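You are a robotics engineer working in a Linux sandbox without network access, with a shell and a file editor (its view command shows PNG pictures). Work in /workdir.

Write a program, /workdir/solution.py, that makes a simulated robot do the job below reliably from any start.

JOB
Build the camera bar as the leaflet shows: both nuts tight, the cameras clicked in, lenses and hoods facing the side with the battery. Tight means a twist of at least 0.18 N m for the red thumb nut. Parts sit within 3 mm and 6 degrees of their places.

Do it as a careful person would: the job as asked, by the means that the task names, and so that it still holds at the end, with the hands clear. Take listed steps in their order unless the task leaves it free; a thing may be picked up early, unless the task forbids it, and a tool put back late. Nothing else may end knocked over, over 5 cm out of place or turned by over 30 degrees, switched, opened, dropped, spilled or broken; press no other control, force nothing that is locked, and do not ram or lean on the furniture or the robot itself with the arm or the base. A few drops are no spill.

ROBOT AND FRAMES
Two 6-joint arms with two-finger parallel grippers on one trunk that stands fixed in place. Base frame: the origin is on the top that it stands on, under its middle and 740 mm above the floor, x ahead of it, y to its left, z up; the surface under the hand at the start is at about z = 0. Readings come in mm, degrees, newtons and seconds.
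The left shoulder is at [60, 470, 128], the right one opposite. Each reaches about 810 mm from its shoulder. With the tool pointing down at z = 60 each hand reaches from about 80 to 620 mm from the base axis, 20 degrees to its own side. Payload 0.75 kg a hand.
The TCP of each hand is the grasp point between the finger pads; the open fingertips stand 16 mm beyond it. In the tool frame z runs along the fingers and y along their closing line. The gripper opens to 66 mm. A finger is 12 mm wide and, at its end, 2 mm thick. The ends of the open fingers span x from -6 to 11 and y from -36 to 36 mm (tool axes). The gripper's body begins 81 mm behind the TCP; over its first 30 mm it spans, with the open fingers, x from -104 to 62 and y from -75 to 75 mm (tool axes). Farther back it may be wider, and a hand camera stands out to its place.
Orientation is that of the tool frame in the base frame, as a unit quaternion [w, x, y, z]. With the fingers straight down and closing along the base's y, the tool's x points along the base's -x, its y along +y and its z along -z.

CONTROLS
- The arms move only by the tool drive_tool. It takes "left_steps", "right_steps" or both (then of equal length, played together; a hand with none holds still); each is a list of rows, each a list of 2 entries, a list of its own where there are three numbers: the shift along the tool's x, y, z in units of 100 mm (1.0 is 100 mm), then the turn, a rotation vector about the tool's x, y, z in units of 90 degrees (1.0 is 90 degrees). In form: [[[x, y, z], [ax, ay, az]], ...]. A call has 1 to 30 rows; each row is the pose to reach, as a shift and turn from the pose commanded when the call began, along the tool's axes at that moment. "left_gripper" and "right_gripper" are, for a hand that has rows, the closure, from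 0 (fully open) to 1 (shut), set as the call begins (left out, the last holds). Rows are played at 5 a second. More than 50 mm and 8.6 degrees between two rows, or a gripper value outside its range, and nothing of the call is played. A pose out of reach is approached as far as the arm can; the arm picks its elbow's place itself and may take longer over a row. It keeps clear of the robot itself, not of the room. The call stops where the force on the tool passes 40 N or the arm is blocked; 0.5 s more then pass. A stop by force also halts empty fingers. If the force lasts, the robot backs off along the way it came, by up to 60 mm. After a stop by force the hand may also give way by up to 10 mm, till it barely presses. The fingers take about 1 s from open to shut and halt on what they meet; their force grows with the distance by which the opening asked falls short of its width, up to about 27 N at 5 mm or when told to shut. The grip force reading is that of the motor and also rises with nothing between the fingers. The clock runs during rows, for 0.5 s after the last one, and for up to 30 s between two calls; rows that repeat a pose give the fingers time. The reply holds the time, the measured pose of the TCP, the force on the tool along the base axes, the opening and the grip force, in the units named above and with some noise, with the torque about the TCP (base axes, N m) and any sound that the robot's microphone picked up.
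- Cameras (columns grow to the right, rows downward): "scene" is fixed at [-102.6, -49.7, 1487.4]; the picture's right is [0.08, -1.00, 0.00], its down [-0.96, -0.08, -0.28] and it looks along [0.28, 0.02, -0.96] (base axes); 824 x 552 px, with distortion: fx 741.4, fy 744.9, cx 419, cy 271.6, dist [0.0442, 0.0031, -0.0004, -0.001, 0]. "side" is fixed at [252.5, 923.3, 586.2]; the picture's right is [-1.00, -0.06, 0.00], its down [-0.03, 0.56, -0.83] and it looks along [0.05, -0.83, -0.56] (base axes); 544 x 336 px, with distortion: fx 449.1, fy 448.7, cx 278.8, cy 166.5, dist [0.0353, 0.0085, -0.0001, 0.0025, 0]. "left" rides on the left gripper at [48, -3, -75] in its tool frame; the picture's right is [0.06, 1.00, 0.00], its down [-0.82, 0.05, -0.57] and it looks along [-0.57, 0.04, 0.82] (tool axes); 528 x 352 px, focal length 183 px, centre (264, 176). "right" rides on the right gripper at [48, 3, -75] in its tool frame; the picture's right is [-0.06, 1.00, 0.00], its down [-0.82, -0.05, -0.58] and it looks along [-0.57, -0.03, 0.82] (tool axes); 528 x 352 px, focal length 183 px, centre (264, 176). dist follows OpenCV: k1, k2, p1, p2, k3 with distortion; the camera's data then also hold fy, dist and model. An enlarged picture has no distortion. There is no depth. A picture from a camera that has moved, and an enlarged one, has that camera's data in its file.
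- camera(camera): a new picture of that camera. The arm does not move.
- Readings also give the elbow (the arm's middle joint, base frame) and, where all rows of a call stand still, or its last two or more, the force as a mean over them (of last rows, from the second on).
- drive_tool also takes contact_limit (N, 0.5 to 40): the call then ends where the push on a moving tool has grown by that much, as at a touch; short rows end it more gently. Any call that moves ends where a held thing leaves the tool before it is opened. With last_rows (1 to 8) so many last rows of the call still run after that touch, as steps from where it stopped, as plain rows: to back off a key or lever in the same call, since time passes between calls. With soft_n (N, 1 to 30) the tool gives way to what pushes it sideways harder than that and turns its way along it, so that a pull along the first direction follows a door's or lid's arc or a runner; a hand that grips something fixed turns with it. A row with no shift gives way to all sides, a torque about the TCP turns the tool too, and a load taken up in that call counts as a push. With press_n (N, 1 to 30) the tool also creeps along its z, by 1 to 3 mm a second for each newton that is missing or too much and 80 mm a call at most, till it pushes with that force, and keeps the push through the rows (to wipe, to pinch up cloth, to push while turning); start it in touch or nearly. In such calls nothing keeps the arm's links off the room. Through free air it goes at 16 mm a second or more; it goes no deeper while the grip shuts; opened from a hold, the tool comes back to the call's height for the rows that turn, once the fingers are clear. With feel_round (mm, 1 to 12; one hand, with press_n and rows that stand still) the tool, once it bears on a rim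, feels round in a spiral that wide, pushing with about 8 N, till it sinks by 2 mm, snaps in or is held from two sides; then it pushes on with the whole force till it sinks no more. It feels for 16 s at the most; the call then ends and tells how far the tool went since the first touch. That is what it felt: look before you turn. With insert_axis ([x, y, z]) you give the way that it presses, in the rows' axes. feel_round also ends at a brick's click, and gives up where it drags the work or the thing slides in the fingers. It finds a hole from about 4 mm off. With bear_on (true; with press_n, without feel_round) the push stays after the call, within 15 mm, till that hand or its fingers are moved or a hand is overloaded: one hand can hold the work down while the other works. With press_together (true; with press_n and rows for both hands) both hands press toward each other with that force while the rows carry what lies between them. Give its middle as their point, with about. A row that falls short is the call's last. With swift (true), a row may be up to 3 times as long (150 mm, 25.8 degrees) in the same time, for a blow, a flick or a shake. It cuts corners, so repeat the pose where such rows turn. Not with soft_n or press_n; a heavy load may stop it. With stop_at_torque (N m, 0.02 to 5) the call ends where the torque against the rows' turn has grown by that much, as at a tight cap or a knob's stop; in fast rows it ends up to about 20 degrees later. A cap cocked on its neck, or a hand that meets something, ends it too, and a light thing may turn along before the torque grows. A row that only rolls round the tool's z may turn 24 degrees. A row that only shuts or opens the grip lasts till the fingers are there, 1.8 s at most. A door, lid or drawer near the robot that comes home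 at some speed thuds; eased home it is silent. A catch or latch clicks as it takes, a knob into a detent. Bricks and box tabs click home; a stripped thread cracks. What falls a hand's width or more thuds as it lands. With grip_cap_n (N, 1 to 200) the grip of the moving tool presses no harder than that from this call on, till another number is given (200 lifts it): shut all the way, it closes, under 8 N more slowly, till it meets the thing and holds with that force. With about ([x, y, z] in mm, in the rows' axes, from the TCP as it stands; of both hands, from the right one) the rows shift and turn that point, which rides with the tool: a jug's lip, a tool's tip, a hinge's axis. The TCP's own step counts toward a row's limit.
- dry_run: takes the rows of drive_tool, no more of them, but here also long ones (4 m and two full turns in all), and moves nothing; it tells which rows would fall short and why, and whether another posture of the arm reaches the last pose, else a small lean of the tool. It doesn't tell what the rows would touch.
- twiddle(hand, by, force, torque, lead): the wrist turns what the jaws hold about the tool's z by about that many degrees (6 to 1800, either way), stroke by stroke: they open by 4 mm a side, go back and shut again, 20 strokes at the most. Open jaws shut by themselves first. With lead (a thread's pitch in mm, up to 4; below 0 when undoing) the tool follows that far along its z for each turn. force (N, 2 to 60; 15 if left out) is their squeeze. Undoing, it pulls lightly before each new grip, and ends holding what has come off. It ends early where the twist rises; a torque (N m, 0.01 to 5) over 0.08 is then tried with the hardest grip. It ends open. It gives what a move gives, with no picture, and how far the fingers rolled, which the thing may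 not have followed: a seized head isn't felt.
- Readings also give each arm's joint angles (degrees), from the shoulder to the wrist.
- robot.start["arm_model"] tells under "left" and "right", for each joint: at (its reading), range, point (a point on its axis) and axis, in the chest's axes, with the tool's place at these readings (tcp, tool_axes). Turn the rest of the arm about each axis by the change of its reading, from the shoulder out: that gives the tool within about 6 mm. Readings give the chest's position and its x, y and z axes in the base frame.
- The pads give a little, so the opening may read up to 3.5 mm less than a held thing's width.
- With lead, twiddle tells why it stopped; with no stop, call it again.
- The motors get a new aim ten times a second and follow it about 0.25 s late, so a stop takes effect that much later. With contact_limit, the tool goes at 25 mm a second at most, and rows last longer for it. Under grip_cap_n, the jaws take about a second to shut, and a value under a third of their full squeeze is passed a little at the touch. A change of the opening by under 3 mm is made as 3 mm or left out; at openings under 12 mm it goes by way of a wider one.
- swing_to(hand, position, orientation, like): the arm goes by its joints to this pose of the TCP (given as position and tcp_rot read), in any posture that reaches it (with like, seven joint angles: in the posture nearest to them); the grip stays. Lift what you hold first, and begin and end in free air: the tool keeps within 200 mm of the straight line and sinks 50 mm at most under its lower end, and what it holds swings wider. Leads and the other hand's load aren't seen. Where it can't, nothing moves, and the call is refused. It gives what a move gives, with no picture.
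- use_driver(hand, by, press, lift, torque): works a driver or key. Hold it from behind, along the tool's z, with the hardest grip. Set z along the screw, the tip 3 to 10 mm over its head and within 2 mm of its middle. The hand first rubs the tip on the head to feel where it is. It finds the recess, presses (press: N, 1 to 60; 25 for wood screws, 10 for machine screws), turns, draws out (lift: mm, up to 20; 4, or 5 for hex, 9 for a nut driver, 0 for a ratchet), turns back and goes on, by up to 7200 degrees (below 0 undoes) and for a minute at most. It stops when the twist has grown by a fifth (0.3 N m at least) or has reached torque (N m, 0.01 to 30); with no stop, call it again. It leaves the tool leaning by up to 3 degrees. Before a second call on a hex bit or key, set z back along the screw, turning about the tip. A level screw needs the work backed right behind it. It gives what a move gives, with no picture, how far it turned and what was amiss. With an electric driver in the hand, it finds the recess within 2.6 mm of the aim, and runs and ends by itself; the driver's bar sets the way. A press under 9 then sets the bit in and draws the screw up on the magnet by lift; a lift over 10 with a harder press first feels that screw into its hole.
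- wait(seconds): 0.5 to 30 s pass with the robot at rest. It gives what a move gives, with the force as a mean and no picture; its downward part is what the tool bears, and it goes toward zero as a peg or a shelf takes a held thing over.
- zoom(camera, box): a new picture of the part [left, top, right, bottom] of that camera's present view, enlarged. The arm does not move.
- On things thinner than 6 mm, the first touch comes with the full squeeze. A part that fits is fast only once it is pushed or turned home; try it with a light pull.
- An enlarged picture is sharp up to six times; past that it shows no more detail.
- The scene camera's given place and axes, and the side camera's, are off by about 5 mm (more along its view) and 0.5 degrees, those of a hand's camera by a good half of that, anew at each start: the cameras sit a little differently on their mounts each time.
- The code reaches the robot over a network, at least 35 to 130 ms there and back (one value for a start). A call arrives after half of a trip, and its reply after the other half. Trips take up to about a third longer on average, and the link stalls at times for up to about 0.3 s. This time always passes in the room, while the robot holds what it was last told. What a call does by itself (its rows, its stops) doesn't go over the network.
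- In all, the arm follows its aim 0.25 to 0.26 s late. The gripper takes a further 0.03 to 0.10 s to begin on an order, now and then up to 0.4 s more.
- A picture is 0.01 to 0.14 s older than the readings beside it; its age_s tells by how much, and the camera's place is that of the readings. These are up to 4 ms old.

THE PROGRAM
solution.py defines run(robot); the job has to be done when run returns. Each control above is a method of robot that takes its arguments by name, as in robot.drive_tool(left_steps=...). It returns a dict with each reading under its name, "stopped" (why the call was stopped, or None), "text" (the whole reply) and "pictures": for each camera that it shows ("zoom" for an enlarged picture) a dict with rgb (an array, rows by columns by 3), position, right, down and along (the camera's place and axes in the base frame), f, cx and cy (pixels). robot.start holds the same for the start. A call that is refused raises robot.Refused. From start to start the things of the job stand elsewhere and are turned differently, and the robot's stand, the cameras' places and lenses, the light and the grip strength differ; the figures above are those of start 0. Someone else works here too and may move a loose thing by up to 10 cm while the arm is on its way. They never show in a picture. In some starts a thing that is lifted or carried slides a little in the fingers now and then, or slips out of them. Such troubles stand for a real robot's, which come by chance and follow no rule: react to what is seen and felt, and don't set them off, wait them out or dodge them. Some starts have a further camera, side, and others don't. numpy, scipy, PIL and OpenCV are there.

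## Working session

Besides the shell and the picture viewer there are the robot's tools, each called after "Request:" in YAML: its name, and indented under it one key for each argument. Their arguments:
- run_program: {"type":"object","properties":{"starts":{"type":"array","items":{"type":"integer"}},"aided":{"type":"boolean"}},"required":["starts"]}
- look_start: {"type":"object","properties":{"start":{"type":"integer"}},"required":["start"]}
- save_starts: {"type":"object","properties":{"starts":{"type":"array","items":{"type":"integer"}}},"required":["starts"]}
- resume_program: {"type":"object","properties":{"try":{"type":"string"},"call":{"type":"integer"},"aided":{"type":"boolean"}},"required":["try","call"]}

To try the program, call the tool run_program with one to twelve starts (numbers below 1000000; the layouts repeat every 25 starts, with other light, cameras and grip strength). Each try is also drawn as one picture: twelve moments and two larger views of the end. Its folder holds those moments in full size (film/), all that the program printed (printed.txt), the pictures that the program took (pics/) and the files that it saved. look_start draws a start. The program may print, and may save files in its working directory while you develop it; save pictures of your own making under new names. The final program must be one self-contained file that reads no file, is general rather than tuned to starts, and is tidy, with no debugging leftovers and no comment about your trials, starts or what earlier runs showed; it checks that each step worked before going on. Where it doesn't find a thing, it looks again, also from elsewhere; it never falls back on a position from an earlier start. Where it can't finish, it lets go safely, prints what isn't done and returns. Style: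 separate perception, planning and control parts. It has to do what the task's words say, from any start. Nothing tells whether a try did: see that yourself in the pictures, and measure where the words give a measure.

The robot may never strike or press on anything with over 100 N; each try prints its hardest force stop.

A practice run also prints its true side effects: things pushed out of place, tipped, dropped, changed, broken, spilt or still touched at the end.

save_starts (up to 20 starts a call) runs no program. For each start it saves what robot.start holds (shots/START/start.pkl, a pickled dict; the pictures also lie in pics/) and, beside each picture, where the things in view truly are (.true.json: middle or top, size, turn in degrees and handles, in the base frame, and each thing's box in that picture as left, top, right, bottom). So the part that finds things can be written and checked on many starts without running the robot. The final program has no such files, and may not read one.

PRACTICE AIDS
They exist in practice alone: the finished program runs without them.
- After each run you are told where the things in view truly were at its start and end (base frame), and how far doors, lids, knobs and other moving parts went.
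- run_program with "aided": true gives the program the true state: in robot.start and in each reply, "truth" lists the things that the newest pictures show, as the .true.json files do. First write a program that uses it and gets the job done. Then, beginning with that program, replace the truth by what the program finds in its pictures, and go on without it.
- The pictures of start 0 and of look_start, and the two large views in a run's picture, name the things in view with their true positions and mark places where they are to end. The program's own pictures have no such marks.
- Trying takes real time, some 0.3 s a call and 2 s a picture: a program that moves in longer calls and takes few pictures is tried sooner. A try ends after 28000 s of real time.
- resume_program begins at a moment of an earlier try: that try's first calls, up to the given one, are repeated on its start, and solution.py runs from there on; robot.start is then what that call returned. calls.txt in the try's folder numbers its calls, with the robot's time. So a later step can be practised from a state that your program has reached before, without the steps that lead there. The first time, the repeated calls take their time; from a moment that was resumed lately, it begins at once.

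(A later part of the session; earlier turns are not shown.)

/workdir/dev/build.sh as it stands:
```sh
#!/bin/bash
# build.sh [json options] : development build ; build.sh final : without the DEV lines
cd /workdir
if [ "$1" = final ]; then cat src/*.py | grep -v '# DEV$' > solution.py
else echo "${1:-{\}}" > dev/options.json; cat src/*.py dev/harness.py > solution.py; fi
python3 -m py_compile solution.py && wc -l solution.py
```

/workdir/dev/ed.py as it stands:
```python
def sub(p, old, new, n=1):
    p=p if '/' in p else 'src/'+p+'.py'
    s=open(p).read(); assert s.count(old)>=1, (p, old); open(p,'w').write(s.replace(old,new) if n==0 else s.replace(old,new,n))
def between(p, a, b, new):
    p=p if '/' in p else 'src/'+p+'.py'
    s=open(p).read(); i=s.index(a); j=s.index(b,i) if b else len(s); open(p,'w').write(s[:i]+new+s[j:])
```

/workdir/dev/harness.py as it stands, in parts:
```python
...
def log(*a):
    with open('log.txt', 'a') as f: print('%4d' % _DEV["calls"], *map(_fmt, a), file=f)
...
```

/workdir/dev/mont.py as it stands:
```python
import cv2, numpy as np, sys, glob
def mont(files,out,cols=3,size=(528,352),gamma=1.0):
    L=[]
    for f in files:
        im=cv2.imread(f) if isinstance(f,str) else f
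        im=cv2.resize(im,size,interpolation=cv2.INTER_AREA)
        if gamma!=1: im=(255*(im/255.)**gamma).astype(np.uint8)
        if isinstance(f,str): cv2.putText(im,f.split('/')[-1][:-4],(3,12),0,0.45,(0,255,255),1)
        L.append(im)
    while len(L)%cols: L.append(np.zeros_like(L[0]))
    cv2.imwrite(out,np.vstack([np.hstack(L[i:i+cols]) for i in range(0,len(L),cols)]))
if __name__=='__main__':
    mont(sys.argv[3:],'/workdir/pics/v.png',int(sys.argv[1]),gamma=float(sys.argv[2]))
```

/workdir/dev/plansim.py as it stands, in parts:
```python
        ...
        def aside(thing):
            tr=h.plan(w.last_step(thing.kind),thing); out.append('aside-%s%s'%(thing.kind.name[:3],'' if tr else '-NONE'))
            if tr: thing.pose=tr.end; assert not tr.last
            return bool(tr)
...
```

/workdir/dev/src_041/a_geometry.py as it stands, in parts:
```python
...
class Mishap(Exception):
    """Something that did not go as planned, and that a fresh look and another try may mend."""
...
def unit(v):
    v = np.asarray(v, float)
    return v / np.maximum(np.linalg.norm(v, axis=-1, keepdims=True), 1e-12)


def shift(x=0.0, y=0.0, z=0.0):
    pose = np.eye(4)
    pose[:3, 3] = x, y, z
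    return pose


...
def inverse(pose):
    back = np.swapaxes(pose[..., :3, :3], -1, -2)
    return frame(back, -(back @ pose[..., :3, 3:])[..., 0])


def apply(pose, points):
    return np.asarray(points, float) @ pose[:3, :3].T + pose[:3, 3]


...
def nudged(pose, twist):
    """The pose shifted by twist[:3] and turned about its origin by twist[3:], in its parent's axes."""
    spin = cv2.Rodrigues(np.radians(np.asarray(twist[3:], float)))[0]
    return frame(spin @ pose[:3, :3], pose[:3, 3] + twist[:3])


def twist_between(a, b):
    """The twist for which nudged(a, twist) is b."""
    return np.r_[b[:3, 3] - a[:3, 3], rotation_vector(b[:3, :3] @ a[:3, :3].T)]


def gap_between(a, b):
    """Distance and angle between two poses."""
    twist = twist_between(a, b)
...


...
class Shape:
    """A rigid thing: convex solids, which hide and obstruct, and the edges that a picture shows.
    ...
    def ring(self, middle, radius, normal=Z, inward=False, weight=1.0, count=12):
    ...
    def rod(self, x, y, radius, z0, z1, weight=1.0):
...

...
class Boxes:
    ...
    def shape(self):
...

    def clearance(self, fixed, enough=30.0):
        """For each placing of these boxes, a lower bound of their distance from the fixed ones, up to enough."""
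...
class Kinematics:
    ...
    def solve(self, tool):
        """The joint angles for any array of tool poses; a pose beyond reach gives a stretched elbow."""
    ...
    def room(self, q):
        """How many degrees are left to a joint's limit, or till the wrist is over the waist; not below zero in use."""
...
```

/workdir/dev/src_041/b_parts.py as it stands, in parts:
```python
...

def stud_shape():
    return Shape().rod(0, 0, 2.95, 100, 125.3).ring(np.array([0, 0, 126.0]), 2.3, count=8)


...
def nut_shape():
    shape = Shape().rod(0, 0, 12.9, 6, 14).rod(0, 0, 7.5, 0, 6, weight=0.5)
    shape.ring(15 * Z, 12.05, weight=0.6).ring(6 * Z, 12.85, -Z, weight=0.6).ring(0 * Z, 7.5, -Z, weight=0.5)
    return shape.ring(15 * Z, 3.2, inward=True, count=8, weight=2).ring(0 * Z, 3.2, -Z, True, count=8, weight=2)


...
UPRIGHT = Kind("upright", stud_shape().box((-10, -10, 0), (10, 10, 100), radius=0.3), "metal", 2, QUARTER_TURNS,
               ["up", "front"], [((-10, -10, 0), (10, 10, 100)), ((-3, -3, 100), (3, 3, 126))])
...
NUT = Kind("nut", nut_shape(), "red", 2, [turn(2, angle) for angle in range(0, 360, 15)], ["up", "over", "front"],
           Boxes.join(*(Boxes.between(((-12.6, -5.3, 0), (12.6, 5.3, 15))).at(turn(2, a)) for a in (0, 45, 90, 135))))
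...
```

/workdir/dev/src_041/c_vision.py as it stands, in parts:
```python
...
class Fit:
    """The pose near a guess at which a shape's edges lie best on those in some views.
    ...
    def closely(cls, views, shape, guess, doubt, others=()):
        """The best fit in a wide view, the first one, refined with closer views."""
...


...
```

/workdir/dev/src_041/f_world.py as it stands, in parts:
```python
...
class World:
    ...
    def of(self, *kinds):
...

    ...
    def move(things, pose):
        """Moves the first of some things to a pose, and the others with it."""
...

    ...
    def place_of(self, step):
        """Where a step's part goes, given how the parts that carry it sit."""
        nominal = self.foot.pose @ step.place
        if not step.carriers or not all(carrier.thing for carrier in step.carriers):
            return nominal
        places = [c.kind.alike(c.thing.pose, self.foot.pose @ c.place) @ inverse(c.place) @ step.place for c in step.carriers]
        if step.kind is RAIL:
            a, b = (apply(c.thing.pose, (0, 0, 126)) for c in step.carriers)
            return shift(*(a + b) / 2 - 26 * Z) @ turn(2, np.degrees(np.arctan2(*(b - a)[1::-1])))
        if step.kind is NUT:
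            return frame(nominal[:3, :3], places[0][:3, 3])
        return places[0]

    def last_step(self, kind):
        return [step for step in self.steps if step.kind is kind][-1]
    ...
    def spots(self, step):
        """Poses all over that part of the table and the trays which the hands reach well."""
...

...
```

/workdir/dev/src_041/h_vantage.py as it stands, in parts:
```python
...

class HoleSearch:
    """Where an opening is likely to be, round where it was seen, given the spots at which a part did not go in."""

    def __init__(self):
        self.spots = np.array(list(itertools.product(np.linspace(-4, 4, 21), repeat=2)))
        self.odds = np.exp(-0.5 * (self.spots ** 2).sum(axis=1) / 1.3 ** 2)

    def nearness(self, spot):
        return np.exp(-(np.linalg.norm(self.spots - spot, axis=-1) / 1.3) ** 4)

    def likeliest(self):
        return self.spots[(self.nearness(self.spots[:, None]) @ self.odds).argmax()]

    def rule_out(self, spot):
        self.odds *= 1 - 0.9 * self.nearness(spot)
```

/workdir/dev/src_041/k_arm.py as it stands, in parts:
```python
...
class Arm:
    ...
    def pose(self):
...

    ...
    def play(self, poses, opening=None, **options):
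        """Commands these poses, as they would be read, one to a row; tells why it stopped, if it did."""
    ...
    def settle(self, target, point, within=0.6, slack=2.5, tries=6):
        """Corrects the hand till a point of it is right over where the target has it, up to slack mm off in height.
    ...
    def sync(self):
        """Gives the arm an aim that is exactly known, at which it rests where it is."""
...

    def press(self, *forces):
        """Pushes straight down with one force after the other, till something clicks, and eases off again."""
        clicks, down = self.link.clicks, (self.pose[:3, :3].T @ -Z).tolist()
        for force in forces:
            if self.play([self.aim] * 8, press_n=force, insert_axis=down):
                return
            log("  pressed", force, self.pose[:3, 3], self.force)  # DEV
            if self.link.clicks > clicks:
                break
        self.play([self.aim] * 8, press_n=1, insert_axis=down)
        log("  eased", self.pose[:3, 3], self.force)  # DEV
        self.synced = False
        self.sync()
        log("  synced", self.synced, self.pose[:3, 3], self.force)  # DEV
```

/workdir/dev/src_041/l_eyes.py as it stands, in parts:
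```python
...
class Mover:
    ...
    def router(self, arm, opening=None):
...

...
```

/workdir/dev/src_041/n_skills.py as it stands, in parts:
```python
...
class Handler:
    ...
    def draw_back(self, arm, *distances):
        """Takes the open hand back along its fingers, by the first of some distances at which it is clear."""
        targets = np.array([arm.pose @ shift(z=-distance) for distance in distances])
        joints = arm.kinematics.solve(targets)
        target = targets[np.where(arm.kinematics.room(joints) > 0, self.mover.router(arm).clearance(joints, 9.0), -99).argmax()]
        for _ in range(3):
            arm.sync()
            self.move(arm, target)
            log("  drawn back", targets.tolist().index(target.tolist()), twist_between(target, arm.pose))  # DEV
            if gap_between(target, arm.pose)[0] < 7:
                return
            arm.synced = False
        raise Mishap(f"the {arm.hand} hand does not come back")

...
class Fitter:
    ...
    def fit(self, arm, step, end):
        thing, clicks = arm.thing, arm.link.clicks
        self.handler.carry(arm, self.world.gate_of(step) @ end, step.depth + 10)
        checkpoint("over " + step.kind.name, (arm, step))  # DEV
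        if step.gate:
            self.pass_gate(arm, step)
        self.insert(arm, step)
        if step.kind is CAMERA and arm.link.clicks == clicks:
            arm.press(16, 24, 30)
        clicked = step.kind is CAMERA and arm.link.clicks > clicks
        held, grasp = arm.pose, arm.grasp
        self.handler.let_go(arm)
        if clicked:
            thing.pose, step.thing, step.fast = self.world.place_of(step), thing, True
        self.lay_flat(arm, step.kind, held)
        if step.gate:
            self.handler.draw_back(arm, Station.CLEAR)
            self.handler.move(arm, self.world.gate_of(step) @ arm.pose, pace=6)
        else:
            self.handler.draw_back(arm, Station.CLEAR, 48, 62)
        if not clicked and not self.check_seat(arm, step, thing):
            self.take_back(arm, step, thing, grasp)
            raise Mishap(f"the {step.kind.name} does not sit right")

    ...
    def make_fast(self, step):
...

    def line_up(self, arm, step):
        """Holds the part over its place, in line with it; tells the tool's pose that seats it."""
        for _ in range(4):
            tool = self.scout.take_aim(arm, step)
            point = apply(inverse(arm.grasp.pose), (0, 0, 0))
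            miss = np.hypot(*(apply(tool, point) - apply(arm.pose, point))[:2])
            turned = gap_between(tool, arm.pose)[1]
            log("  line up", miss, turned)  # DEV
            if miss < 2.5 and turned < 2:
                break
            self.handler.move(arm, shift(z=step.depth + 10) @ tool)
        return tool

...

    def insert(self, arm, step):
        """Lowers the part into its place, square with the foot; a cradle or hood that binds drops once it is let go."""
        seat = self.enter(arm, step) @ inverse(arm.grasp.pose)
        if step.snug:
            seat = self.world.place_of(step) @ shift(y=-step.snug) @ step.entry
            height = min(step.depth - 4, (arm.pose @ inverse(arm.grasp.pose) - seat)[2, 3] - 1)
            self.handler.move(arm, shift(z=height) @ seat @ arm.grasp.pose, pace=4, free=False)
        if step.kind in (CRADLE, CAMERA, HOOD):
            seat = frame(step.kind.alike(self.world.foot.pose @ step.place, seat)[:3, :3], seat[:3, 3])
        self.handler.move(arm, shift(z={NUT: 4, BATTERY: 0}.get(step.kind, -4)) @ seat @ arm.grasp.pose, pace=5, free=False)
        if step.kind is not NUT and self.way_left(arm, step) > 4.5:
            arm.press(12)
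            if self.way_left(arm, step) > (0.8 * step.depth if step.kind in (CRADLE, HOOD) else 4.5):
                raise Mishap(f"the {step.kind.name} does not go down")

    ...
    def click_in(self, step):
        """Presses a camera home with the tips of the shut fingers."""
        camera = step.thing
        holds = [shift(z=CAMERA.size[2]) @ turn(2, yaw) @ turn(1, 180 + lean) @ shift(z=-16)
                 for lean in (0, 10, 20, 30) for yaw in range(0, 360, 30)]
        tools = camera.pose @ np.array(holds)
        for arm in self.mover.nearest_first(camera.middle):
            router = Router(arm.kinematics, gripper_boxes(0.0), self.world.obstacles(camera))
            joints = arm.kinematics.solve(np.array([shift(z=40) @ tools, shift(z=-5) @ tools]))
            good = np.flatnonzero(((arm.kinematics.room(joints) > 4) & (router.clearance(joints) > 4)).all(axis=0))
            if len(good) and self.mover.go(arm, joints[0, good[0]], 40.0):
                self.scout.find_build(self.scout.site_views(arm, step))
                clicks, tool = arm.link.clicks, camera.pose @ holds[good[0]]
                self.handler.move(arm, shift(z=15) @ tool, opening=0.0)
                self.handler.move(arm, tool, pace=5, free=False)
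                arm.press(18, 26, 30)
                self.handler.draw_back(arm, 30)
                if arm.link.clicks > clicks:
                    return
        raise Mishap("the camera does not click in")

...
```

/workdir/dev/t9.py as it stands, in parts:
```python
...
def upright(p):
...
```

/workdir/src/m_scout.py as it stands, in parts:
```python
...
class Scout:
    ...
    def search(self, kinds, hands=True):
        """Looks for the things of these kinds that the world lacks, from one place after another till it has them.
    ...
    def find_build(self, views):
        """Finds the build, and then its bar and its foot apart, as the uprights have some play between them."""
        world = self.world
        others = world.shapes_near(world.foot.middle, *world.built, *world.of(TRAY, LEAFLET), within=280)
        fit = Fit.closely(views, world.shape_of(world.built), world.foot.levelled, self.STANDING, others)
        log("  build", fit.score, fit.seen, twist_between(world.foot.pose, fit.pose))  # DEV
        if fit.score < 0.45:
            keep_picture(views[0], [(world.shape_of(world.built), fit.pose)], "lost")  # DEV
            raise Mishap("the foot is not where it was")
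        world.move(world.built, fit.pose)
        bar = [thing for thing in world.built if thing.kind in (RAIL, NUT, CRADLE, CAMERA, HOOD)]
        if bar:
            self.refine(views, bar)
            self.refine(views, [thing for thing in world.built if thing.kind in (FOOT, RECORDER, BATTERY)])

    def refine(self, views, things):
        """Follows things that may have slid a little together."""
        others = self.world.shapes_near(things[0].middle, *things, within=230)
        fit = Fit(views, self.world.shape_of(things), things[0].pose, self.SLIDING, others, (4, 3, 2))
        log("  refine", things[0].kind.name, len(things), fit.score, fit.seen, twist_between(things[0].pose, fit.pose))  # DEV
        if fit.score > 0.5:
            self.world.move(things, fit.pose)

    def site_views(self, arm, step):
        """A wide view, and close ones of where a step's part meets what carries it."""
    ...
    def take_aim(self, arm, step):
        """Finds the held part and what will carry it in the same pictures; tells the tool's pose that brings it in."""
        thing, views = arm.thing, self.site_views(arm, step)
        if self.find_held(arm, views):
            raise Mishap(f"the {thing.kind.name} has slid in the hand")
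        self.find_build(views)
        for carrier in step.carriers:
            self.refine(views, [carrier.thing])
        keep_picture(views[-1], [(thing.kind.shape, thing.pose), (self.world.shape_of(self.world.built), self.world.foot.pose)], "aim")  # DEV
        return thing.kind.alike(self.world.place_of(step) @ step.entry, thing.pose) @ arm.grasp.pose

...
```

View /workdir/pics/v.png

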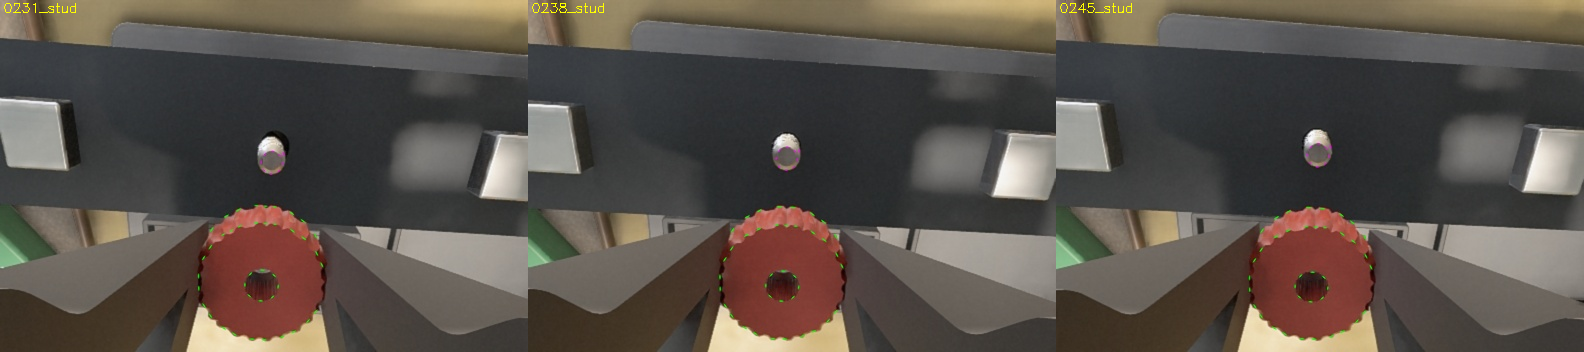

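```bash
cd /workdir && cat > /tmp/e.py <<'E'
exec(open('dev/ed.py').read())
sub('b_parts', '''def stud_shape():
    return Shape().rod(0, 0, 2.95, 100, 125.3).ring(np.array([0, 0, 126.0]), 2.3, count=8)''', '''def stud_shape(bottom=100):
    return Shape().rod(0, 0, 2.95, bottom, 125.3).ring(126 * Z, 2.3, count=8)''')
sub('b_parts', '''    shape = Shape().rod(0, 0, 12.9, 6, 14).rod(0, 0, 7.5, 0, 6, weight=0.5)
    shape.ring(15 * Z, 12.05, weight=0.6).ring(6 * Z, 12.85, -Z, weight=0.6)''', '''    shape = Shape().rod(0, 0, 13, 6, 14).rod(0, 0, 7.5, 0, 6, weight=0.5)
    shape.ring(15 * Z, 12.15, weight=0.6).ring(6 * Z, 12.95, -Z, weight=0.6)''')
sub('m_scout', '''            self.refine(views, bar)
''', '''            self.refine(views, bar, world.of(UPRIGHT))
''')
sub('m_scout', '''    def refine(self, views, things):
        """Follows things that may have slid a little together."""''', '''    def refine(self, views, things, riders=()):
        """Follows things that may have slid a little together, and takes others along with them."""''')
sub('m_scout', '''            self.world.move(things, fit.pose)

''', '''            self.world.move([*things, *riders], fit.pose)

    def find_stud(self, views, upright):
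        """Follows an upright's stud, which has play in the rail's hole."""
        doubt = np.diag([1.2, 1.2, 0.1, 0.05, 0.05, 0.05]) ** 2
        fit = Fit.closely(views, stud_shape(112), upright.pose, doubt, [(nut.kind.shape, nut.pose) for nut in self.world.of(NUT)])
        log("  stud", fit.score, fit.seen, twist_between(upright.pose, fit.pose))  # DEV
        if fit.score > 0.45:
            upright.pose = fit.pose

''')
sub('m_scout', '''            self.refine(views, [carrier.thing])
''', '''            if step.kind is NUT:
                self.find_stud(views, carrier.thing)
            else:
                self.refine(views, [carrier.thing])
''')
between('n_skills', '    def line_up(self, arm, step):', '    def insert(self, arm, step):', '''    def lookout(self, arm, step, tool):
        """Where the hand stands to take aim: over the place, but with a nut so far back that the stud shows, if it can."""
        over = shift(z=step.depth + 10) @ tool
        back = shift(*-19 * unit(tool[:3, 0] * (1, 1, 0))) @ over
        joints = arm.kinematics.solve(back)
        free = step.kind is NUT and arm.kinematics.room(joints) > 1 and self.mover.router(arm).clearance(joints) > 2
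        return back if free else over

    def line_up(self, arm, step):
        """Holds the part in line with its place; tells the tool's pose that seats it."""
        for _ in range(4):
            tool = self.scout.take_aim(arm, step)
            lookout, point = self.lookout(arm, step, tool), apply(inverse(arm.grasp.pose), (0, 0, 0))
            miss = np.hypot(*(apply(lookout, point) - apply(arm.pose, point))[:2])
            turned = gap_between(tool, arm.pose)[1]
            log("  line up", miss, turned)  # DEV
            if miss < 2.5 and turned < 2:
                break
            self.handler.move(arm, lookout)
        return tool

    def enter(self, arm, step):
        """Lowers the part till it goes in; where it lands on a rim instead, it is lifted and tried a little aside.

        As that may shift what it lands on, it is aimed anew every few tries. Tells the tool's pose that seats it.
        """
        hole = HoleSearch()
        for _ in range(6):
            tool = self.line_up(arm, step)
            point = apply(inverse(arm.grasp.pose), (0, 0, 0))
            for _ in range(3):
                aim = shift(*hole.likeliest()) @ tool
                self.handler.move(arm, shift(z=step.depth + 5) @ aim, pace=7)
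                arm.settle(shift(z=step.depth + 4.5) @ aim, point)
                for deep in (4, 7):
                    self.handler.move(arm, shift(z=step.depth - deep) @ aim, pace=4, free=False)
                    landed = apply(arm.pose, point) - apply(tool, point)
                    log("  landed", hole.likeliest(), landed - step.depth * Z, arm.force)  # DEV
                    if landed[2] < step.depth - 3:
                        return shift(*landed[:2]) @ tool
                hole.rule_out(landed[:2])
            hole.fade()
            self.handler.move(arm, shift(z=step.depth + 10) @ tool, pace=7)
        raise Mishap(f"the {step.kind.name} does not go in")

''')
between('h_vantage', 'class HoleSearch:', None, '''class HoleSearch:
    """Where an opening is likely to be, round where it was seen, given the spots at which a part did not go in."""

    def __init__(self):
        self.spots = np.array(list(itertools.product(np.linspace(-4, 4, 21), repeat=2)))
        self.expected, self.left = np.exp(-0.5 * (self.spots ** 2).sum(axis=1) / 1.3 ** 2), np.ones(len(self.spots))

    def nearness(self, spot):
        return np.exp(-(np.linalg.norm(self.spots - spot, axis=-1) / 1.3) ** 4)

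    def likeliest(self):
        return self.spots[(self.nearness(self.spots[:, None]) @ (self.expected * self.left)).argmax()]

    def rule_out(self, spot):
        self.left *= 1 - 0.9 * self.nearness(spot)

    def fade(self):
        """Makes the tries so far count for less, as the opening is to be seen anew."""
        self.left **= 0.6
''') if False else None
E
cat dev/ed.py; python3 /tmp/e.py; grep -n "checkpoint over cradle\|MISHAP" runs/039_start37/log.txt runs/039_start9/log.txt | cut -c1-110
```

```text
def sub(p, old, new, n=1):
    p=p if '/' in p else 'src/'+p+'.py'
    s=open(p).read(); assert s.count(old)>=1, (p, old); open(p,'w').write(s.replace(old,new) if n==0 else s.replace(old,new,n))
def between(p, a, b, new):
    p=p if '/' in p else 'src/'+p+'.py'
    s=open(p).read(); i=s.index(a); j=s.index(b,i) if b else len(s); open(p,'w').write(s[:i]+new+s[j:])
runs/039_start37/log.txt:117: 129 MISHAP the cradle cannot be taken as it lies 
runs/039_start37/log.txt:153: 148 MISHAP the cradle is not where it was 
runs/039_start37/log.txt:418: 468 == checkpoint over cradle sim 1085 s, real 1311 s, cpu 156 s
runs/039_start37/log.txt:488: 525 == checkpoint over cradle sim 1178 s, real 1436 s, cpu 162 s
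runs/039_start37/log.txt:582: 606 == checkpoint over cradle sim 1317 s, real 1616 s, cpu 168 s
runs/039_start37/log.txt:704: 718 MISHAP the cradle does not go in 
runs/039_start37/log.txt:721: 731 == checkpoint over cradle sim 1551 s, real 1945 s, cpu 174 s
runs/039_start37/log.txt:849: 847 MISHAP the cradle does not go in 
runs/039_start37/log.txt:879: 878 == checkpoint over cradle sim 1828 s, real 2295 s, cpu 192 s
runs/039_start37/log.txt:1140:1083 MISHAP the right arm was stopped on its way (stopped in row 5 (right hand):
runs/039_start37/log.txt:1192:1127 MISHAP the right hand was stopped (stopped in row 8 (right hand): the held 
runs/039_start37/log.txt:1351:1259 MISHAP the hood is not as it was 
runs/039_start9/log.txt:140: 151 MISHAP the right hand was stopped (a pose is out of reach) 
runs/039_start9/log.txt:419: 466 == checkpoint over cradle sim 1011 s, real 1247 s, cpu 136 s
runs/039_start9/log.txt:601: 647 MISHAP the cradle does not go in 
runs/039_start9/log.txt:618: 664 == checkpoint over cradle sim 1321 s, real 1639 s, cpu 143 s
runs/039_start9/log.txt:775: 809 == checkpoint over cradle sim 1580 s, real 1971 s, cpu 155 s
runs/039_start9/log.txt:816: 840 == checkpoint over cradle sim 1628 s, real 2031 s, cpu 161 s
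runs/039_start9/log.txt:1167:1108 MISHAP the right hand was stopped (a pose is out of reach) 
runs/039_start9/log.txt:1183:1130 MISHAP the right hand was stopped (a pose is out of reach) 
runs/039_start9/log.txt:1199:1152 MISHAP the right hand was stopped (a pose is out of reach) 
runs/039_start9/log.txt:1215:1174 MISHAP the right hand was stopped (a pose is out of reach) 
runs/039_start9/log.txt:1231:1196 MISHAP the right hand was stopped (a pose is out of reach) 
runs/039_start9/log.txt:1247:1218 MISHAP the right hand was stopped (a pose is out of reach) 
runs/039_start9/log.txt:1263:1240 MISHAP the right hand was stopped (a pose is out of reach) 
runs/039_start9/log.txt:1279:1262 MISHAP the right hand was stopped (a pose is out of reach) 
runs/039_start9/log.txt:1295:1284 MISHAP the right hand was stopped (a pose is out of reach) 
```

```bash
cd /workdir && sed -n 582,600p runs/039_start37/log.txt | grep -v settle | cut -c1-130; sed -n 879,905p runs/039_start37/log.txt | grep -v settle | cut -c1-130| head -12; sed -n 419,436p runs/039_start9/log.txt | grep -v settle | cut -c1-130; python3 dev/mont.py 3 2 $(ls runs/039_start37/dbg/06[01]*_aim.jpg | head -1) $(ls runs/039_start37/dbg/073*_aim.jpg | head -1) $(ls runs/039_start37/dbg/088*_aim.jpg | head -1) $(ls runs/039_start9/dbg/04[67]*_aim.jpg | head -1) $(ls runs/039_start9/dbg/066*_aim.jpg | head -1) $(ls runs/039_start9/dbg/081*_aim.jpg | head -1)
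```

```text
 606 == checkpoint over cradle sim 1317 s, real 1616 s, cpu 168 s
 608   held 0.77 179.95 [0.78 -0.1 0.29 0.09 1.87 -0.07]
 608   build 0.81 209.41 [-0.51 0.5 -1.05 0.1 0.08 0.26]
 608   refine rail 5 0.80 109.05 [0.03 -0.08 -0.02 -0.05 -0.16 0.01]
 608   refine foot 1 0.81 99.45 [0.17 0.01 0.05 -0.14 0.1 -0.07]
 608   refine rail 1 0.81 29.70 [-0.05 0.01 0.06 0.02 -0.03 0.04]
 608   line up 2.26 2.20
 611   held 0.79 180.34 [-0.05 0.04 0.01 -0.14 -0.01 0.11]
 611   build 0.81 209.89 [0.25 -0.24 0.16 -0.06 -0.03 -0.02]
 611   refine rail 5 0.80 103.97 [0.06 -0.01 -0.03 -0.01 -0.13 -0.02]
 611   refine foot 1 0.80 105.07 [0.02 -0.02 0.04 -0.08 0.05 0.03]
 611   refine rail 1 0.81 29.84 [-0.02 0.02 0.05 0.03 -0.02 0.02]
 611   line up 1.41 0.56
 878 == checkpoint over cradle sim 1828 s, real 2295 s, cpu 192 s
 880   held 0.75 234.26 [0.02 -0.07 2.18 0.32 1.86 0.03]
 880   build 0.84 188.25 [-0.26 0.54 0.03 0.23 -0.08 0.13]
 880   refine rail 5 0.80 47.22 [0.01 -0 0.01 -0.03 -0.16 0.02]
 880   refine foot 1 0.85 136.89 [-0.08 0.03 -0 -0.01 -0.02 0.06]
 880   refine rail 1 0.83 34.29 [0.33 0.01 -0 -0 -0.01 -0.24]
 880   line up 1.03 1.81
 885   landed [0 0] [0.51 -0.95 -4.74] [6.8 7 2.3]
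 888   held 0.75 187.69 [-0.2 -0.07 0.23 0.02 -0.35 0.05]
 888   build 0.81 183.61 [-0.36 -0.24 -0.48 -0.02 -0.11 0.05]
 888   refine rail 5 0.78 50.98 [-0.41 -0.03 0.04 0.01 -0.14 0.34]
 888   refine foot 1 0.82 125.74 [0.12 -0.05 -0.02 -0 0.01 -0.09]
 466 == checkpoint over cradle sim 1011 s, real 1247 s, cpu 136 s
 468   held 0.77 236.91 [-0.09 -0.09 1.56 0.06 0.85 0.13]
 468   build 0.75 145.91 [0.37 -1.07 0.38 -0.38 0.09 0.64]
 468   refine rail 3 0.72 81.40 [0.03 -0.04 0.02 -0.1 -0.04 -0.01]
 468   refine foot 1 0.78 59.87 [0.07 0.25 -0 -0.1 -0.12 0.2]
 468   refine rail 1 0.81 46.91 [0.06 -0.21 -0.03 -0 -0.01 0.06]
 468   line up 1.41 0.83
 476   landed [0 0] [-0.49 2.09 -1.77] [6.8 15 3.5]
 477   landed [0 0] [1.74 1.52 -1.32] [1.9 3.3 -0.5]
```

View /workdir/pics/v.png

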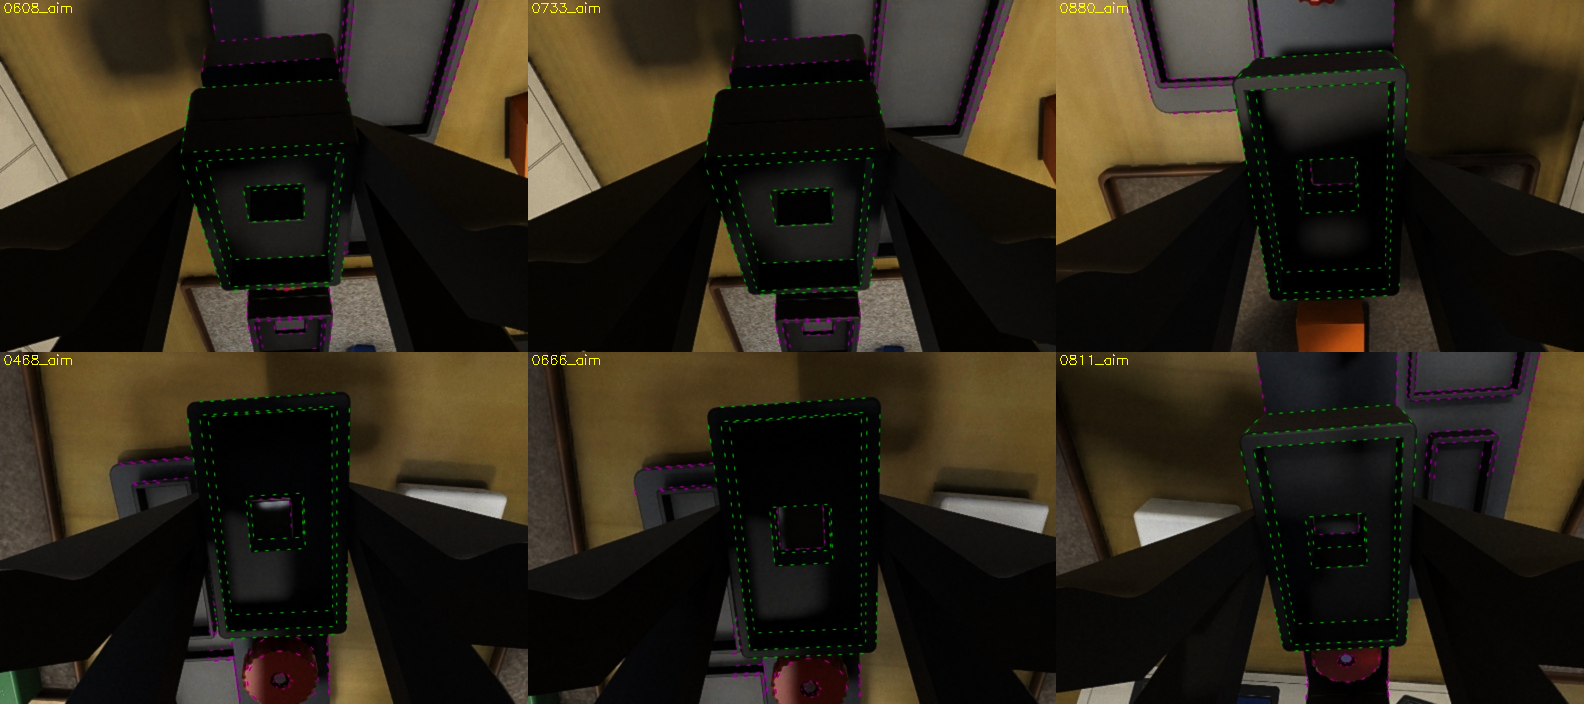

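```bash
cd /workdir && cat > /tmp/e.py <<'E'
exec(open('dev/ed.py').read())
between('h_vantage', 'class HoleSearch:', None, '''class HoleSearch:
    """Where an opening is likely to be, round where it was seen, given the spots at which a part did not go in."""

    def __init__(self):
        self.spots = np.array(list(itertools.product(np.linspace(-4, 4, 21), repeat=2)))
        self.expected, self.untried = np.exp(-0.5 * (self.spots ** 2).sum(axis=1) / 1.3 ** 2), np.ones(len(self.spots))

    def nearness(self, spot):
        return np.exp(-(np.linalg.norm(self.spots - spot, axis=-1) / 1.3) ** 4)

    def likeliest(self):
        return self.spots[(self.nearness(self.spots[:, None]) @ (self.expected * self.untried)).argmax()]

    def rule_out(self, spot):
        self.untried *= 1 - 0.9 * self.nearness(spot)

    def fade(self):
        """Makes the tries so far count for less, as the opening is to be seen anew."""
        self.untried **= 0.7
''')
between('k_arm', '    def press(self, *forces):', None, '''    def press(self, *forces):
        """Pushes straight down with one force after the other, till something clicks, and eases off again.

        The joints give way aside under a push; each next one makes up for that.
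        """
        clicks, start, aim = self.link.clicks, self.pose, self.aim
        down = (start[:3, :3].T @ -Z).tolist()
        for force in forces:
            drift = np.clip(twist_between(start, self.pose) * (1, 1, 0, 1, 1, 1), -4, 4)
            if self.play([nudged(self.aim, -drift)] * 8, press_n=force, insert_axis=down):
                return
            log("  pressed", force, twist_between(start, self.pose), self.force)  # DEV
            if self.link.clicks > clicks:
                break
        self.play([aim] * 8, press_n=1, insert_axis=down)
        log("  eased", twist_between(start, self.pose), self.force)  # DEV
        self.synced = False
        self.sync()
        log("  synced", self.synced, self.pose[:3, 3], self.force)  # DEV
''')
sub('n_skills', 'arm.press(16, 24, 30)', 'arm.press(16, 24, 30, 30)')
sub('n_skills', 'arm.press(18, 26, 30)', 'arm.press(16, 24, 30, 30)')
sub('n_skills', 'for lean in (0, 10, 20, 30) for yaw', 'for lean in (0, 10, 20, 30, 38, 45, 52) for yaw')
sub('n_skills', '''            if gap_between(target, arm.pose)[0] < 7:
                return
            arm.synced''', '''            if gap_between(target, arm.pose)[0] < 9:
                return
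            arm.synced''')
E
python3 /tmp/e.py; cat > dev/s41.py <<'E'
def script(job, extra):
    arm, step = extra
    job.fitter.insert(arm, step)
    clicks = arm.link.clicks
    arm.press(16, 24, 30, 30)
    log("CLICKED", arm.link.clicks > clicks)
E
cat > dev/s42.py <<'E'
def script(job, extra):
    job.fitter.make_fast(job.world.next_step)
    log("CLICKED")
E
dev/build.sh '{"resume":"/workdir/runs/041_start50/state/812.pkl","script":"/workdir/dev/s41.py","pictures":true}'
```

```text
3144 solution.py
```

Request:
resume_program:
  try: "041_start50"
  call: 812

```text
start 50: the program ran to its end; ended at 1605 s after 17 calls; force stops 0; side effects: cb camera0 is still touched; picture: runs/043_start50/film.png
truly, at the start (base frame, mm): camera bar foot middle [366.0, -39.0, 20.0], turned 3.0 degrees; upright middle [390.0, 415.0, 67.0], turned -90.0 degrees; upright middle [390.0, 350.0, 67.0], turned -90.0 degrees; camera rail middle [462.0, 315.0, 15.0], turned -90.0 degrees; camera cradle middle [155.0, -170.0, 10.0], turned -108.0 degrees; sun hood middle [443.0, -368.0, 18.0], turned 163.0 degrees; camera cradle middle [178.0, 39.0, 10.0], turned 30.0 degrees; sun hood middle [365.0, -295.0, 18.0], turned -90.0 degrees; camera cradle middle [261.0, -346.0, 14.0], turned -54.0 degrees; sun hood middle [397.0, -213.0, 18.0], turned 68.0 degrees; bar battery middle [294.0, 369.0, 36.0], turned -87.0 degrees; green recorder middle [54.0, 295.0, 14.0], turned -101.0 degrees; red thumb nut middle [352.0, 271.0, 12.0], turned 79.0 degrees; red thumb nut middle [240.0, 237.0, 12.0], turned -105.0 degrees; bar camera middle [580.0, -296.0, 14.0], turned -4.0 degrees; bar camera middle [187.0, -322.0, 14.0], turned 164.0 degrees
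truly, at the end (base frame, mm): camera bar foot middle [368.0, -40.0, 20.0], turned 2.0 degrees; upright middle [422.0, -1.0, 77.0], turned 92.0 degrees; upright middle [311.0, -6.0, 77.0], turned 92.0 degrees; camera rail middle [366.0, -2.0, 124.0], turned 3.0 degrees; camera cradle middle [256.0, -7.0, 136.0], turned -177.0 degrees; sun hood middle [443.0, -368.0, 18.0], turned 163.0 degrees; camera cradle middle [366.0, -2.0, 136.0], turned 2.0 degrees; sun hood middle [365.0, -295.0, 18.0], turned -90.0 degrees; camera cradle middle [476.0, 2.0, 137.0], turned -178.0 degrees; sun hood middle [397.0, -213.0, 18.0], turned 68.0 degrees; bar battery middle [294.0, 369.0, 36.0], turned -87.0 degrees; green recorder middle [54.0, 295.0, 14.0], turned -101.0 degrees; red thumb nut middle [311.0, -6.0, 133.0], turned 138.0 degrees; red thumb nut middle [422.0, -1.0, 133.0], turned -166.0 degrees; bar camera middle [475.0, 1.0, 169.0], turned 2.0 degrees; bar camera middle [256.0, -7.0, 168.0], turned 2.0 degrees
```

```bash
cd /workdir && grep -v "settle\|refine" runs/043_start50/log.txt | cut -c1-170; dev/build.sh '{"resume":"/workdir/runs/041_start50/state/851.pkl","script":"/workdir/dev/s42.py","pictures":true}'
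```

```text
 814   held 0.86 130.09 [0.17 0 0.19 0.01 0.23 0.03]
 814   build 0.75 258.71 [0 -0.85 0.15 -0.54 -0.16 0.07]
 814   line up 1.97 1.32
 822   landed [0 0] [1.16 -1.1 -5.66] [11 -8.6 4.5]
 825   held 0.86 122.27 [-0.06 0.01 -0.06 -0.01 -0.1 -0.01]
 825   build 0.82 289.10 [0.08 0.36 0.06 0.43 0.17 0.08]
 825   down [0.57 -0.76 3.33 -1 -1.51 0.04] [8.4 -5.4 5.5]
 826   pressed 16 [-0.57 -0.84 -0.98 -1.66 -1.27 0.34] [5.7 -3.7 14.9]
 827     ! drive_tool None ['heard: snap']
 827   pressed 24 [-0.32 -3.34 -2.69 -2.74 -1.16 0.63] [8.4 -5.1 26.7]
 828   eased [-0.96 -0.15 -1.76 -1.99 -1.32 0.54] [-4.4 1.7 5.1]
 829   synced True [472.79 3.85 175.74] [0.5 -1.2 0.3]
 829 CLICKED True
3144 solution.py
```

Request:
resume_program:
  try: "041_start50"
  call: 851

```text
start 50: the program ran to its end; ended at 1648 s after 12 calls; force stops 0; side effects: none; picture: runs/044_start50/film.png
truly, at the start (base frame, mm): camera bar foot middle [366.0, -39.0, 20.0], turned 3.0 degrees; upright middle [390.0, 415.0, 67.0], turned -90.0 degrees; upright middle [390.0, 350.0, 67.0], turned -90.0 degrees; camera rail middle [462.0, 315.0, 15.0], turned -90.0 degrees; camera cradle middle [155.0, -170.0, 10.0], turned -108.0 degrees; sun hood middle [443.0, -368.0, 18.0], turned 163.0 degrees; camera cradle middle [178.0, 39.0, 10.0], turned 30.0 degrees; sun hood middle [365.0, -295.0, 18.0], turned -90.0 degrees; camera cradle middle [261.0, -346.0, 14.0], turned -54.0 degrees; sun hood middle [397.0, -213.0, 18.0], turned 68.0 degrees; bar battery middle [294.0, 369.0, 36.0], turned -87.0 degrees; green recorder middle [54.0, 295.0, 14.0], turned -101.0 degrees; red thumb nut middle [352.0, 271.0, 12.0], turned 79.0 degrees; red thumb nut middle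 [240.0, 237.0, 12.0], turned -105.0 degrees; bar camera middle [580.0, -296.0, 14.0], turned -4.0 degrees; bar camera middle [187.0, -322.0, 14.0], turned 164.0 degrees
truly, at the end (base frame, mm): camera bar foot middle [368.0, -40.0, 20.0], turned 2.0 degrees; upright middle [422.0, 0.0, 77.0], turned 92.0 degrees; upright middle [311.0, -5.0, 77.0], turned 92.0 degrees; camera rail middle [366.0, 0.0, 125.0], turned 2.0 degrees; camera cradle middle [256.0, -4.0, 136.0], turned -178.0 degrees; sun hood middle [443.0, -368.0, 18.0], turned 163.0 degrees; camera cradle middle [366.0, 0.0, 136.0], turned 2.0 degrees; sun hood middle [365.0, -295.0, 18.0], turned -90.0 degrees; camera cradle middle [476.0, 4.0, 136.0], turned -178.0 degrees; sun hood middle [397.0, -213.0, 18.0], turned 68.0 degrees; bar battery middle [294.0, 369.0, 36.0], turned -87.0 degrees; green recorder middle [54.0, 295.0, 14.0], turned -101.0 degrees; red thumb nut middle [311.0, -3.0, 134.0], turned 138.0 degrees; red thumb nut middle [422.0, 1.0, 134.0], turned -166.0 degrees; bar camera middle [475.0, 5.0, 168.0], turned 2.0 degrees; bar camera middle [256.0, -4.0, 168.0], turned 2.0 degrees
```

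```bash
cd /workdir && grep -v "settle\|refine" runs/044_start50/log.txt | cut -c1-170; cat > /tmp/p.py <<'E'
import re,glob,numpy as np,collections,sys
F=sorted(sum([glob.glob(p+'/log.txt') for p in sys.argv[1:]],[]))
lens=[];lab=[];own=[];rev=collections.defaultdict(list)
for f in F:
    L=open(f).read().split('\n')
    for i,l in enumerate(L):
        m=re.search(r'lenses \[(.*?)\]',l)
        if m:
            v=np.array(m.group(1).split(),float)
            if len(v)>1: lens.append(np.median(v))
        m=re.search(r'label \[(.*?)\]',l)
        if m: lab.append(np.median(np.array(m.group(1).split(),float)))
        m=re.search(r'own edges (\S+) (\S+)',l)
        if m: own.append((float(m.group(1)),float(m.group(2)),f[9:-8],l.split()[0],'REJ' if any('MISHAP' in x for x in L[i:i+2]) else ''))
        m=re.search(r'review built (\w+) (\S+) (\S+)',l)
        if m: rev[m.group(1)].append((m.group(2),m.group(3)))
print('lens',np.histogram(lens,[-9,0,0.1,0.17,0.25,0.33,0.45,0.6,1,9]))
print('label',np.histogram(lab,[-9,0,0.1,0.2,0.3,0.5,9]))
print('own',sorted(own)[:14],len(own))
for k,v in rev.items(): print(k,v)
E
python3 /tmp/p.py 'runs/041*'
```

```text
 851   travel left [-53 33 44 16 68 153] 2
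 856   build 0.78 307.69 [-0.85 1.15 0.77 0.49 -0.12 -0.11]
 859   pressed 16 [-0.51 1.23 -0.94 -2.44 -2.35 -0.26] [5.9 -6.6 13.7]
 860     ! drive_tool None ['heard: snap']
 860   pressed 24 [0.85 0.29 -2.49 -2.37 -2.45 -0.34] [4.9 -7 26.2]
 861   eased [-1.19 4.72 -1.57 -2.59 -2.5 -0.1] [-1.9 4.2 5.2]
 862   synced True [463.38 9.25 214.75] [1.6 -1.8 2]
 863   drawn back 0 [0.29 -1.24 -1.85 -0.11 0.09 0]
 863 CLICKED
lens (array([374,  90,   0,   0,   0,   0,   0,  11,  40]), array([-9.  ,  0.  ,  0.1 ,  0.17,  0.25,  0.33,  0.45,  0.6 ,  1.  ,
        9.  ]))
label (array([0, 3, 0, 0, 1, 8]), array([-9. ,  0. ,  0.1,  0.2,  0.3,  0.5,  9. ]))
own [(0.68, 39.37, 'start31', '282', ''), (0.69, 30.43, 'start59', '316', ''), (0.69, 38.07, 'start28', '252', ''), (0.69, 39.67, 'start50', '273', ''), (0.69, 41.21, 'start59', '421', ''), (0.71, 37.9, 'start31', '285', ''), (0.71, 38.94, 'start11', '399', ''), (0.72, 38.01, 'start31', '201', ''), (0.72, 40.53, 'start11', '379', ''), (0.73, 28.65, 'start31', '373', ''), (0.73, 29.46, 'start28', '423', ''), (0.73, 39.45, 'start26', '270', ''), (0.75, 39.01, 'start31', '376', ''), (0.76, 34.28, 'start50', '376', '')] 26
hood [('1.08', '0.82'), ('1.06', '0.80'), ('1.11', '0.84'), ('1.08', '0.83'), ('1.06', '0.80'), ('1.11', '0.84'), ('1.09', '0.84'), ('1.06', '0.79'), ('1.11', '0.84'), ('1.09', '0.83'), ('1.10', '0.83'), ('1.08', '0.83'), ('1.09', '0.83'), ('1.10', '0.85'), ('1.10', '0.82'), ('1.07', '0.82'), ('1.08', '0.82'), ('1.07', '0.82'), ('1.07', '0.82'), ('1.08', '0.80'), ('1.07', '0.81'), ('1.08', '0.83'), ('1.03', '0.79'), ('1.06', '0.80'), ('1.09', '0.83'), ('1.03', '0.79'), ('1.07', '0.80'), ('0.98', '0.82'), ('1.07', '0.82'), ('1.03', '0.79'), ('0.99', '0.81'), ('1.08', '0.82'), ('1.05', '0.79'), ('1.05', '0.85'), ('1.01',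 '0.84'), ('1.02', '0.83'), ('1.04', '0.84'), ('1.01', '0.84'), ('1.02', '0.83'), ('1.06', '0.84'), ('1.04', '0.83'), ('1.07', '0.84'), ('1.06', '0.84'), ('1.04', '0.82'), ('1.07', '0.84'), ('1.05', '0.81'), ('1.02', '0.83'), ('0.95', '0.83'), ('1.07', '0.84'), ('1.10', '0.84'), ('1.06', '0.82'), ('1.07', '0.84'), ('1.10', '0.84'), ('1.06', '0.82')]
cradle [('0.96', '0.82'), ('0.91', '0.83'), ('0.96', '0.82'), ('0.91', '0.83'), ('0.98', '0.81'), ('0.98', '0.79'), ('0.89', '0.80')]
```

```bash
cd /workdir && s() { n=$(grep -n "^ *$2 MISHAP" runs/$1/log.txt | head -1 | cut -d: -f1); echo "--- $1 $2"; sed -n "$((n-$3)),$((n+$4))p" runs/$1/log.txt | grep -v "settle\|lenses\|review\|neighbour" | cut -c1-140; }; s 041_start26 658 12 0; s 041_start28 403 7 22; s 041_start31 244 8 0;  s 041_start31 621 6 18; s 041_start35 121 7 24; s 041_start30 468 9 18
```

```text
--- 041_start26 658
 632   turned 23.80 [-0.26 0.2 0.96 -1.45 3.85 39.64] None
 642   turned 23.40 [0.27 0.82 -1.96 -1.81 3.52 39.87] None
 652   turned 23.40 [0.79 -0.3 1.49 -1.96 3.72 40.04] None
 658 MISHAP the fingers did not shut on the nut 
--- 041_start28 403
 400   plan nut [208.37 39.32 8.33] right cost 0.2 last tilt 0/0 end [259 -120 126] w 25.5
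 403   inspect nut 0.09 47.58 [-10.03 6.37 0.16 -0.01 -0.01 0.15]
 403   reconsidered True 0.09 -17.01 0.06 -5.78 [0 1 -0]
 403   reconsidered False 0.06 -5.78 0.08 -4.04 [0.02 0.92 -0.38]
 403   ends 0.09 0.04 -0.50 -0.13
 403 MISHAP the nut is not where it was 
 405   travel right [8 -5 35 0 30 0] 2
 419   found nut 1.17 [285.97 55.79 11.1] [-0 -0.1 1]
 419 == checkpoint nut sim 746 s, real 821 s, cpu 94 s
 419   plan nut [285.97 55.79 11.1] right cost 0.2 last tilt 5/10 end [260 -118 126] w 25.5
 419   travel right [67 42 49 -1 83 -4] 2
 423   inspect nut 0.71 43.26 [0.12 -0.04 -1.94 4.09 -1.39 5.23]
 423   reconsidered True 0.71 11.39 0.71 11.11 [0 0 1]
 423   reconsidered False 0.71 11.11 0.71 11.13 [-0.02 0.06 1]
 423   ends 0.71 0.46 0.63 -4.18
 423    colour [0.95 -0.15 0.02]
--- 041_start31 244
 236   landed [-0.4 0.8] [0.37 -0.72 0.58] [0.5 0.2 15.7]
 240   landed [-0.8 0.8] [0.06 -0.45 0.64] [3 -5.1 16.2]
 241   landed [-0.8 0.8] [-1.61 0.01 -1.43] [-0.2 -1.6 12.9]
 244   slid? 0.42 0.65 46.90 [4.26 -1.48 3.57 -8.53 -27.82 -0.3]
 244   held 0.65 46.90 [4.52 -0.06 -3.56 1.18 29.07 -0.01]
 244 MISHAP the nut has slid in the hand 
--- 041_start31 621
 613   travel left [-82 38 57 -1 80 8] 2
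 618   inspect cradle 0.70 233.00 [-1.07 0.12 -0.76 0.41 0.29 -0.12]
 618   plan cradle [127.8 -78.52 9.24] left cost 0.2 last tilt 4/5 end [403 36 126] w 34.8
 621   inspect cradle 0.13 230.07 [0.21 -0.44 -0.05 0.01 -0.04 1.11]
 621   reconsidered True 0.13 -73.87 0.27 -7.41 [1 -0 -0]
 621   reconsidered False 0.27 -7.41 0.29 -4.76 [0.92 -0.4 0.04]
 621 MISHAP the cradle is not where it was 
 623   travel left [-8 -5 35 0 30 0] 2
 635   found cradle 1.02 [94.14 -6.2 10.31] [-0 0 1]
 635 == checkpoint cradle sim 1280 s, real 1420 s, cpu 161 s
 635   plan cradle [94.14 -6.2 10.31] left cost 3.5 relay tilt 6/4 end [110 160 0] w 58.8
 635   travel left [-82 26 77 -6 77 -82] 2
 640   inspect cradle 0.76 223.92 [0.21 0.34 -0.6 0.09 0.44 0.02]
 640   reconsidered True 0.76 70.08 0.77 71.46 [-0 -0.01 1]
--- 041_start35 121
 117 == checkpoint upright sim 192 s, real 246 s, cpu 22 s
 117   plan camera [382.99 -243.17 18] right cost 11.6 relay tilt 29/59 end [150 -160 0] w 52
 117   travel right [24 32 79 17 94 34] 2
 121   inspect camera 0.22 93.78 [8.86 5.36 -0.03 -0.03 -0.05 1.74]
 121   reconsidered True 0.22 -21.69 0.30 -9.55 [1 0 -0]
 121   reconsidered False 0.30 -9.55 0.35 -6.61 [0.95 0.08 0.29]
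 121 MISHAP the camera is not where it was 
 123   travel right [8 -5 35 0 30 0] 2
 137   found camera 1.02 [448.04 -277.79 24.25] [-0 1 0]
 137 == checkpoint upright sim 235 s, real 328 s, cpu 42 s
 137   plan upright [391.55 363.77 67] left cost 0.0 last tilt 0/0 end [346 10 15] w 20
 137   plan upright [390.86 298.68 67] left cost 0.0 last tilt 0/0 end [346 10 15] w 20
 137   travel left [-28 4 95 -0 81 -117] 2
 141   inspect upright 0.71 65.40 [-0.35 -0.36 -0.52 -0.26 0.22 -0.39]
--- 041_start30 468
 465   ends 0.78 0.52 0.66 -4.18
 465    colour [0.65 -0.12 -0.06]
 465    own edges 0.80 30.41
 465   plan nut [170.36 -1.35 7.55] left cost 0.7 last tilt 4/4 end [360 7 127] w 25.5
 468   inspect nut 0.09 52.88 [0.96 -0.17 0.16 -0.01 0 0.24]
 468   reconsidered True 0.09 -19.25 0.07 -7.38 [-0 1 0]
 468   reconsidered False 0.07 -7.38 0.09 -6.23 [-0.7 0.71 0.05]
 468   ends 0.07 0.05 -1.63 -0.46
 468 MISHAP the nut is not where it was 
 470   travel left [-8 -5 35 0 30 0] 2
 482   found nut 1.16 [126.9 86.19 13.06] [0 -0 1]
 482 == checkpoint nut sim 875 s, real 1011 s, cpu 83 s
 482   plan nut [439.49 -130.55 7.51] right cost 0.1 last tilt 5/5 end [360 7 127] w 25.5
 482   plan nut [126.9 86.19 13.06] left cost 0.1 last tilt 4/4 end [360 7 127] w 25.5
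```

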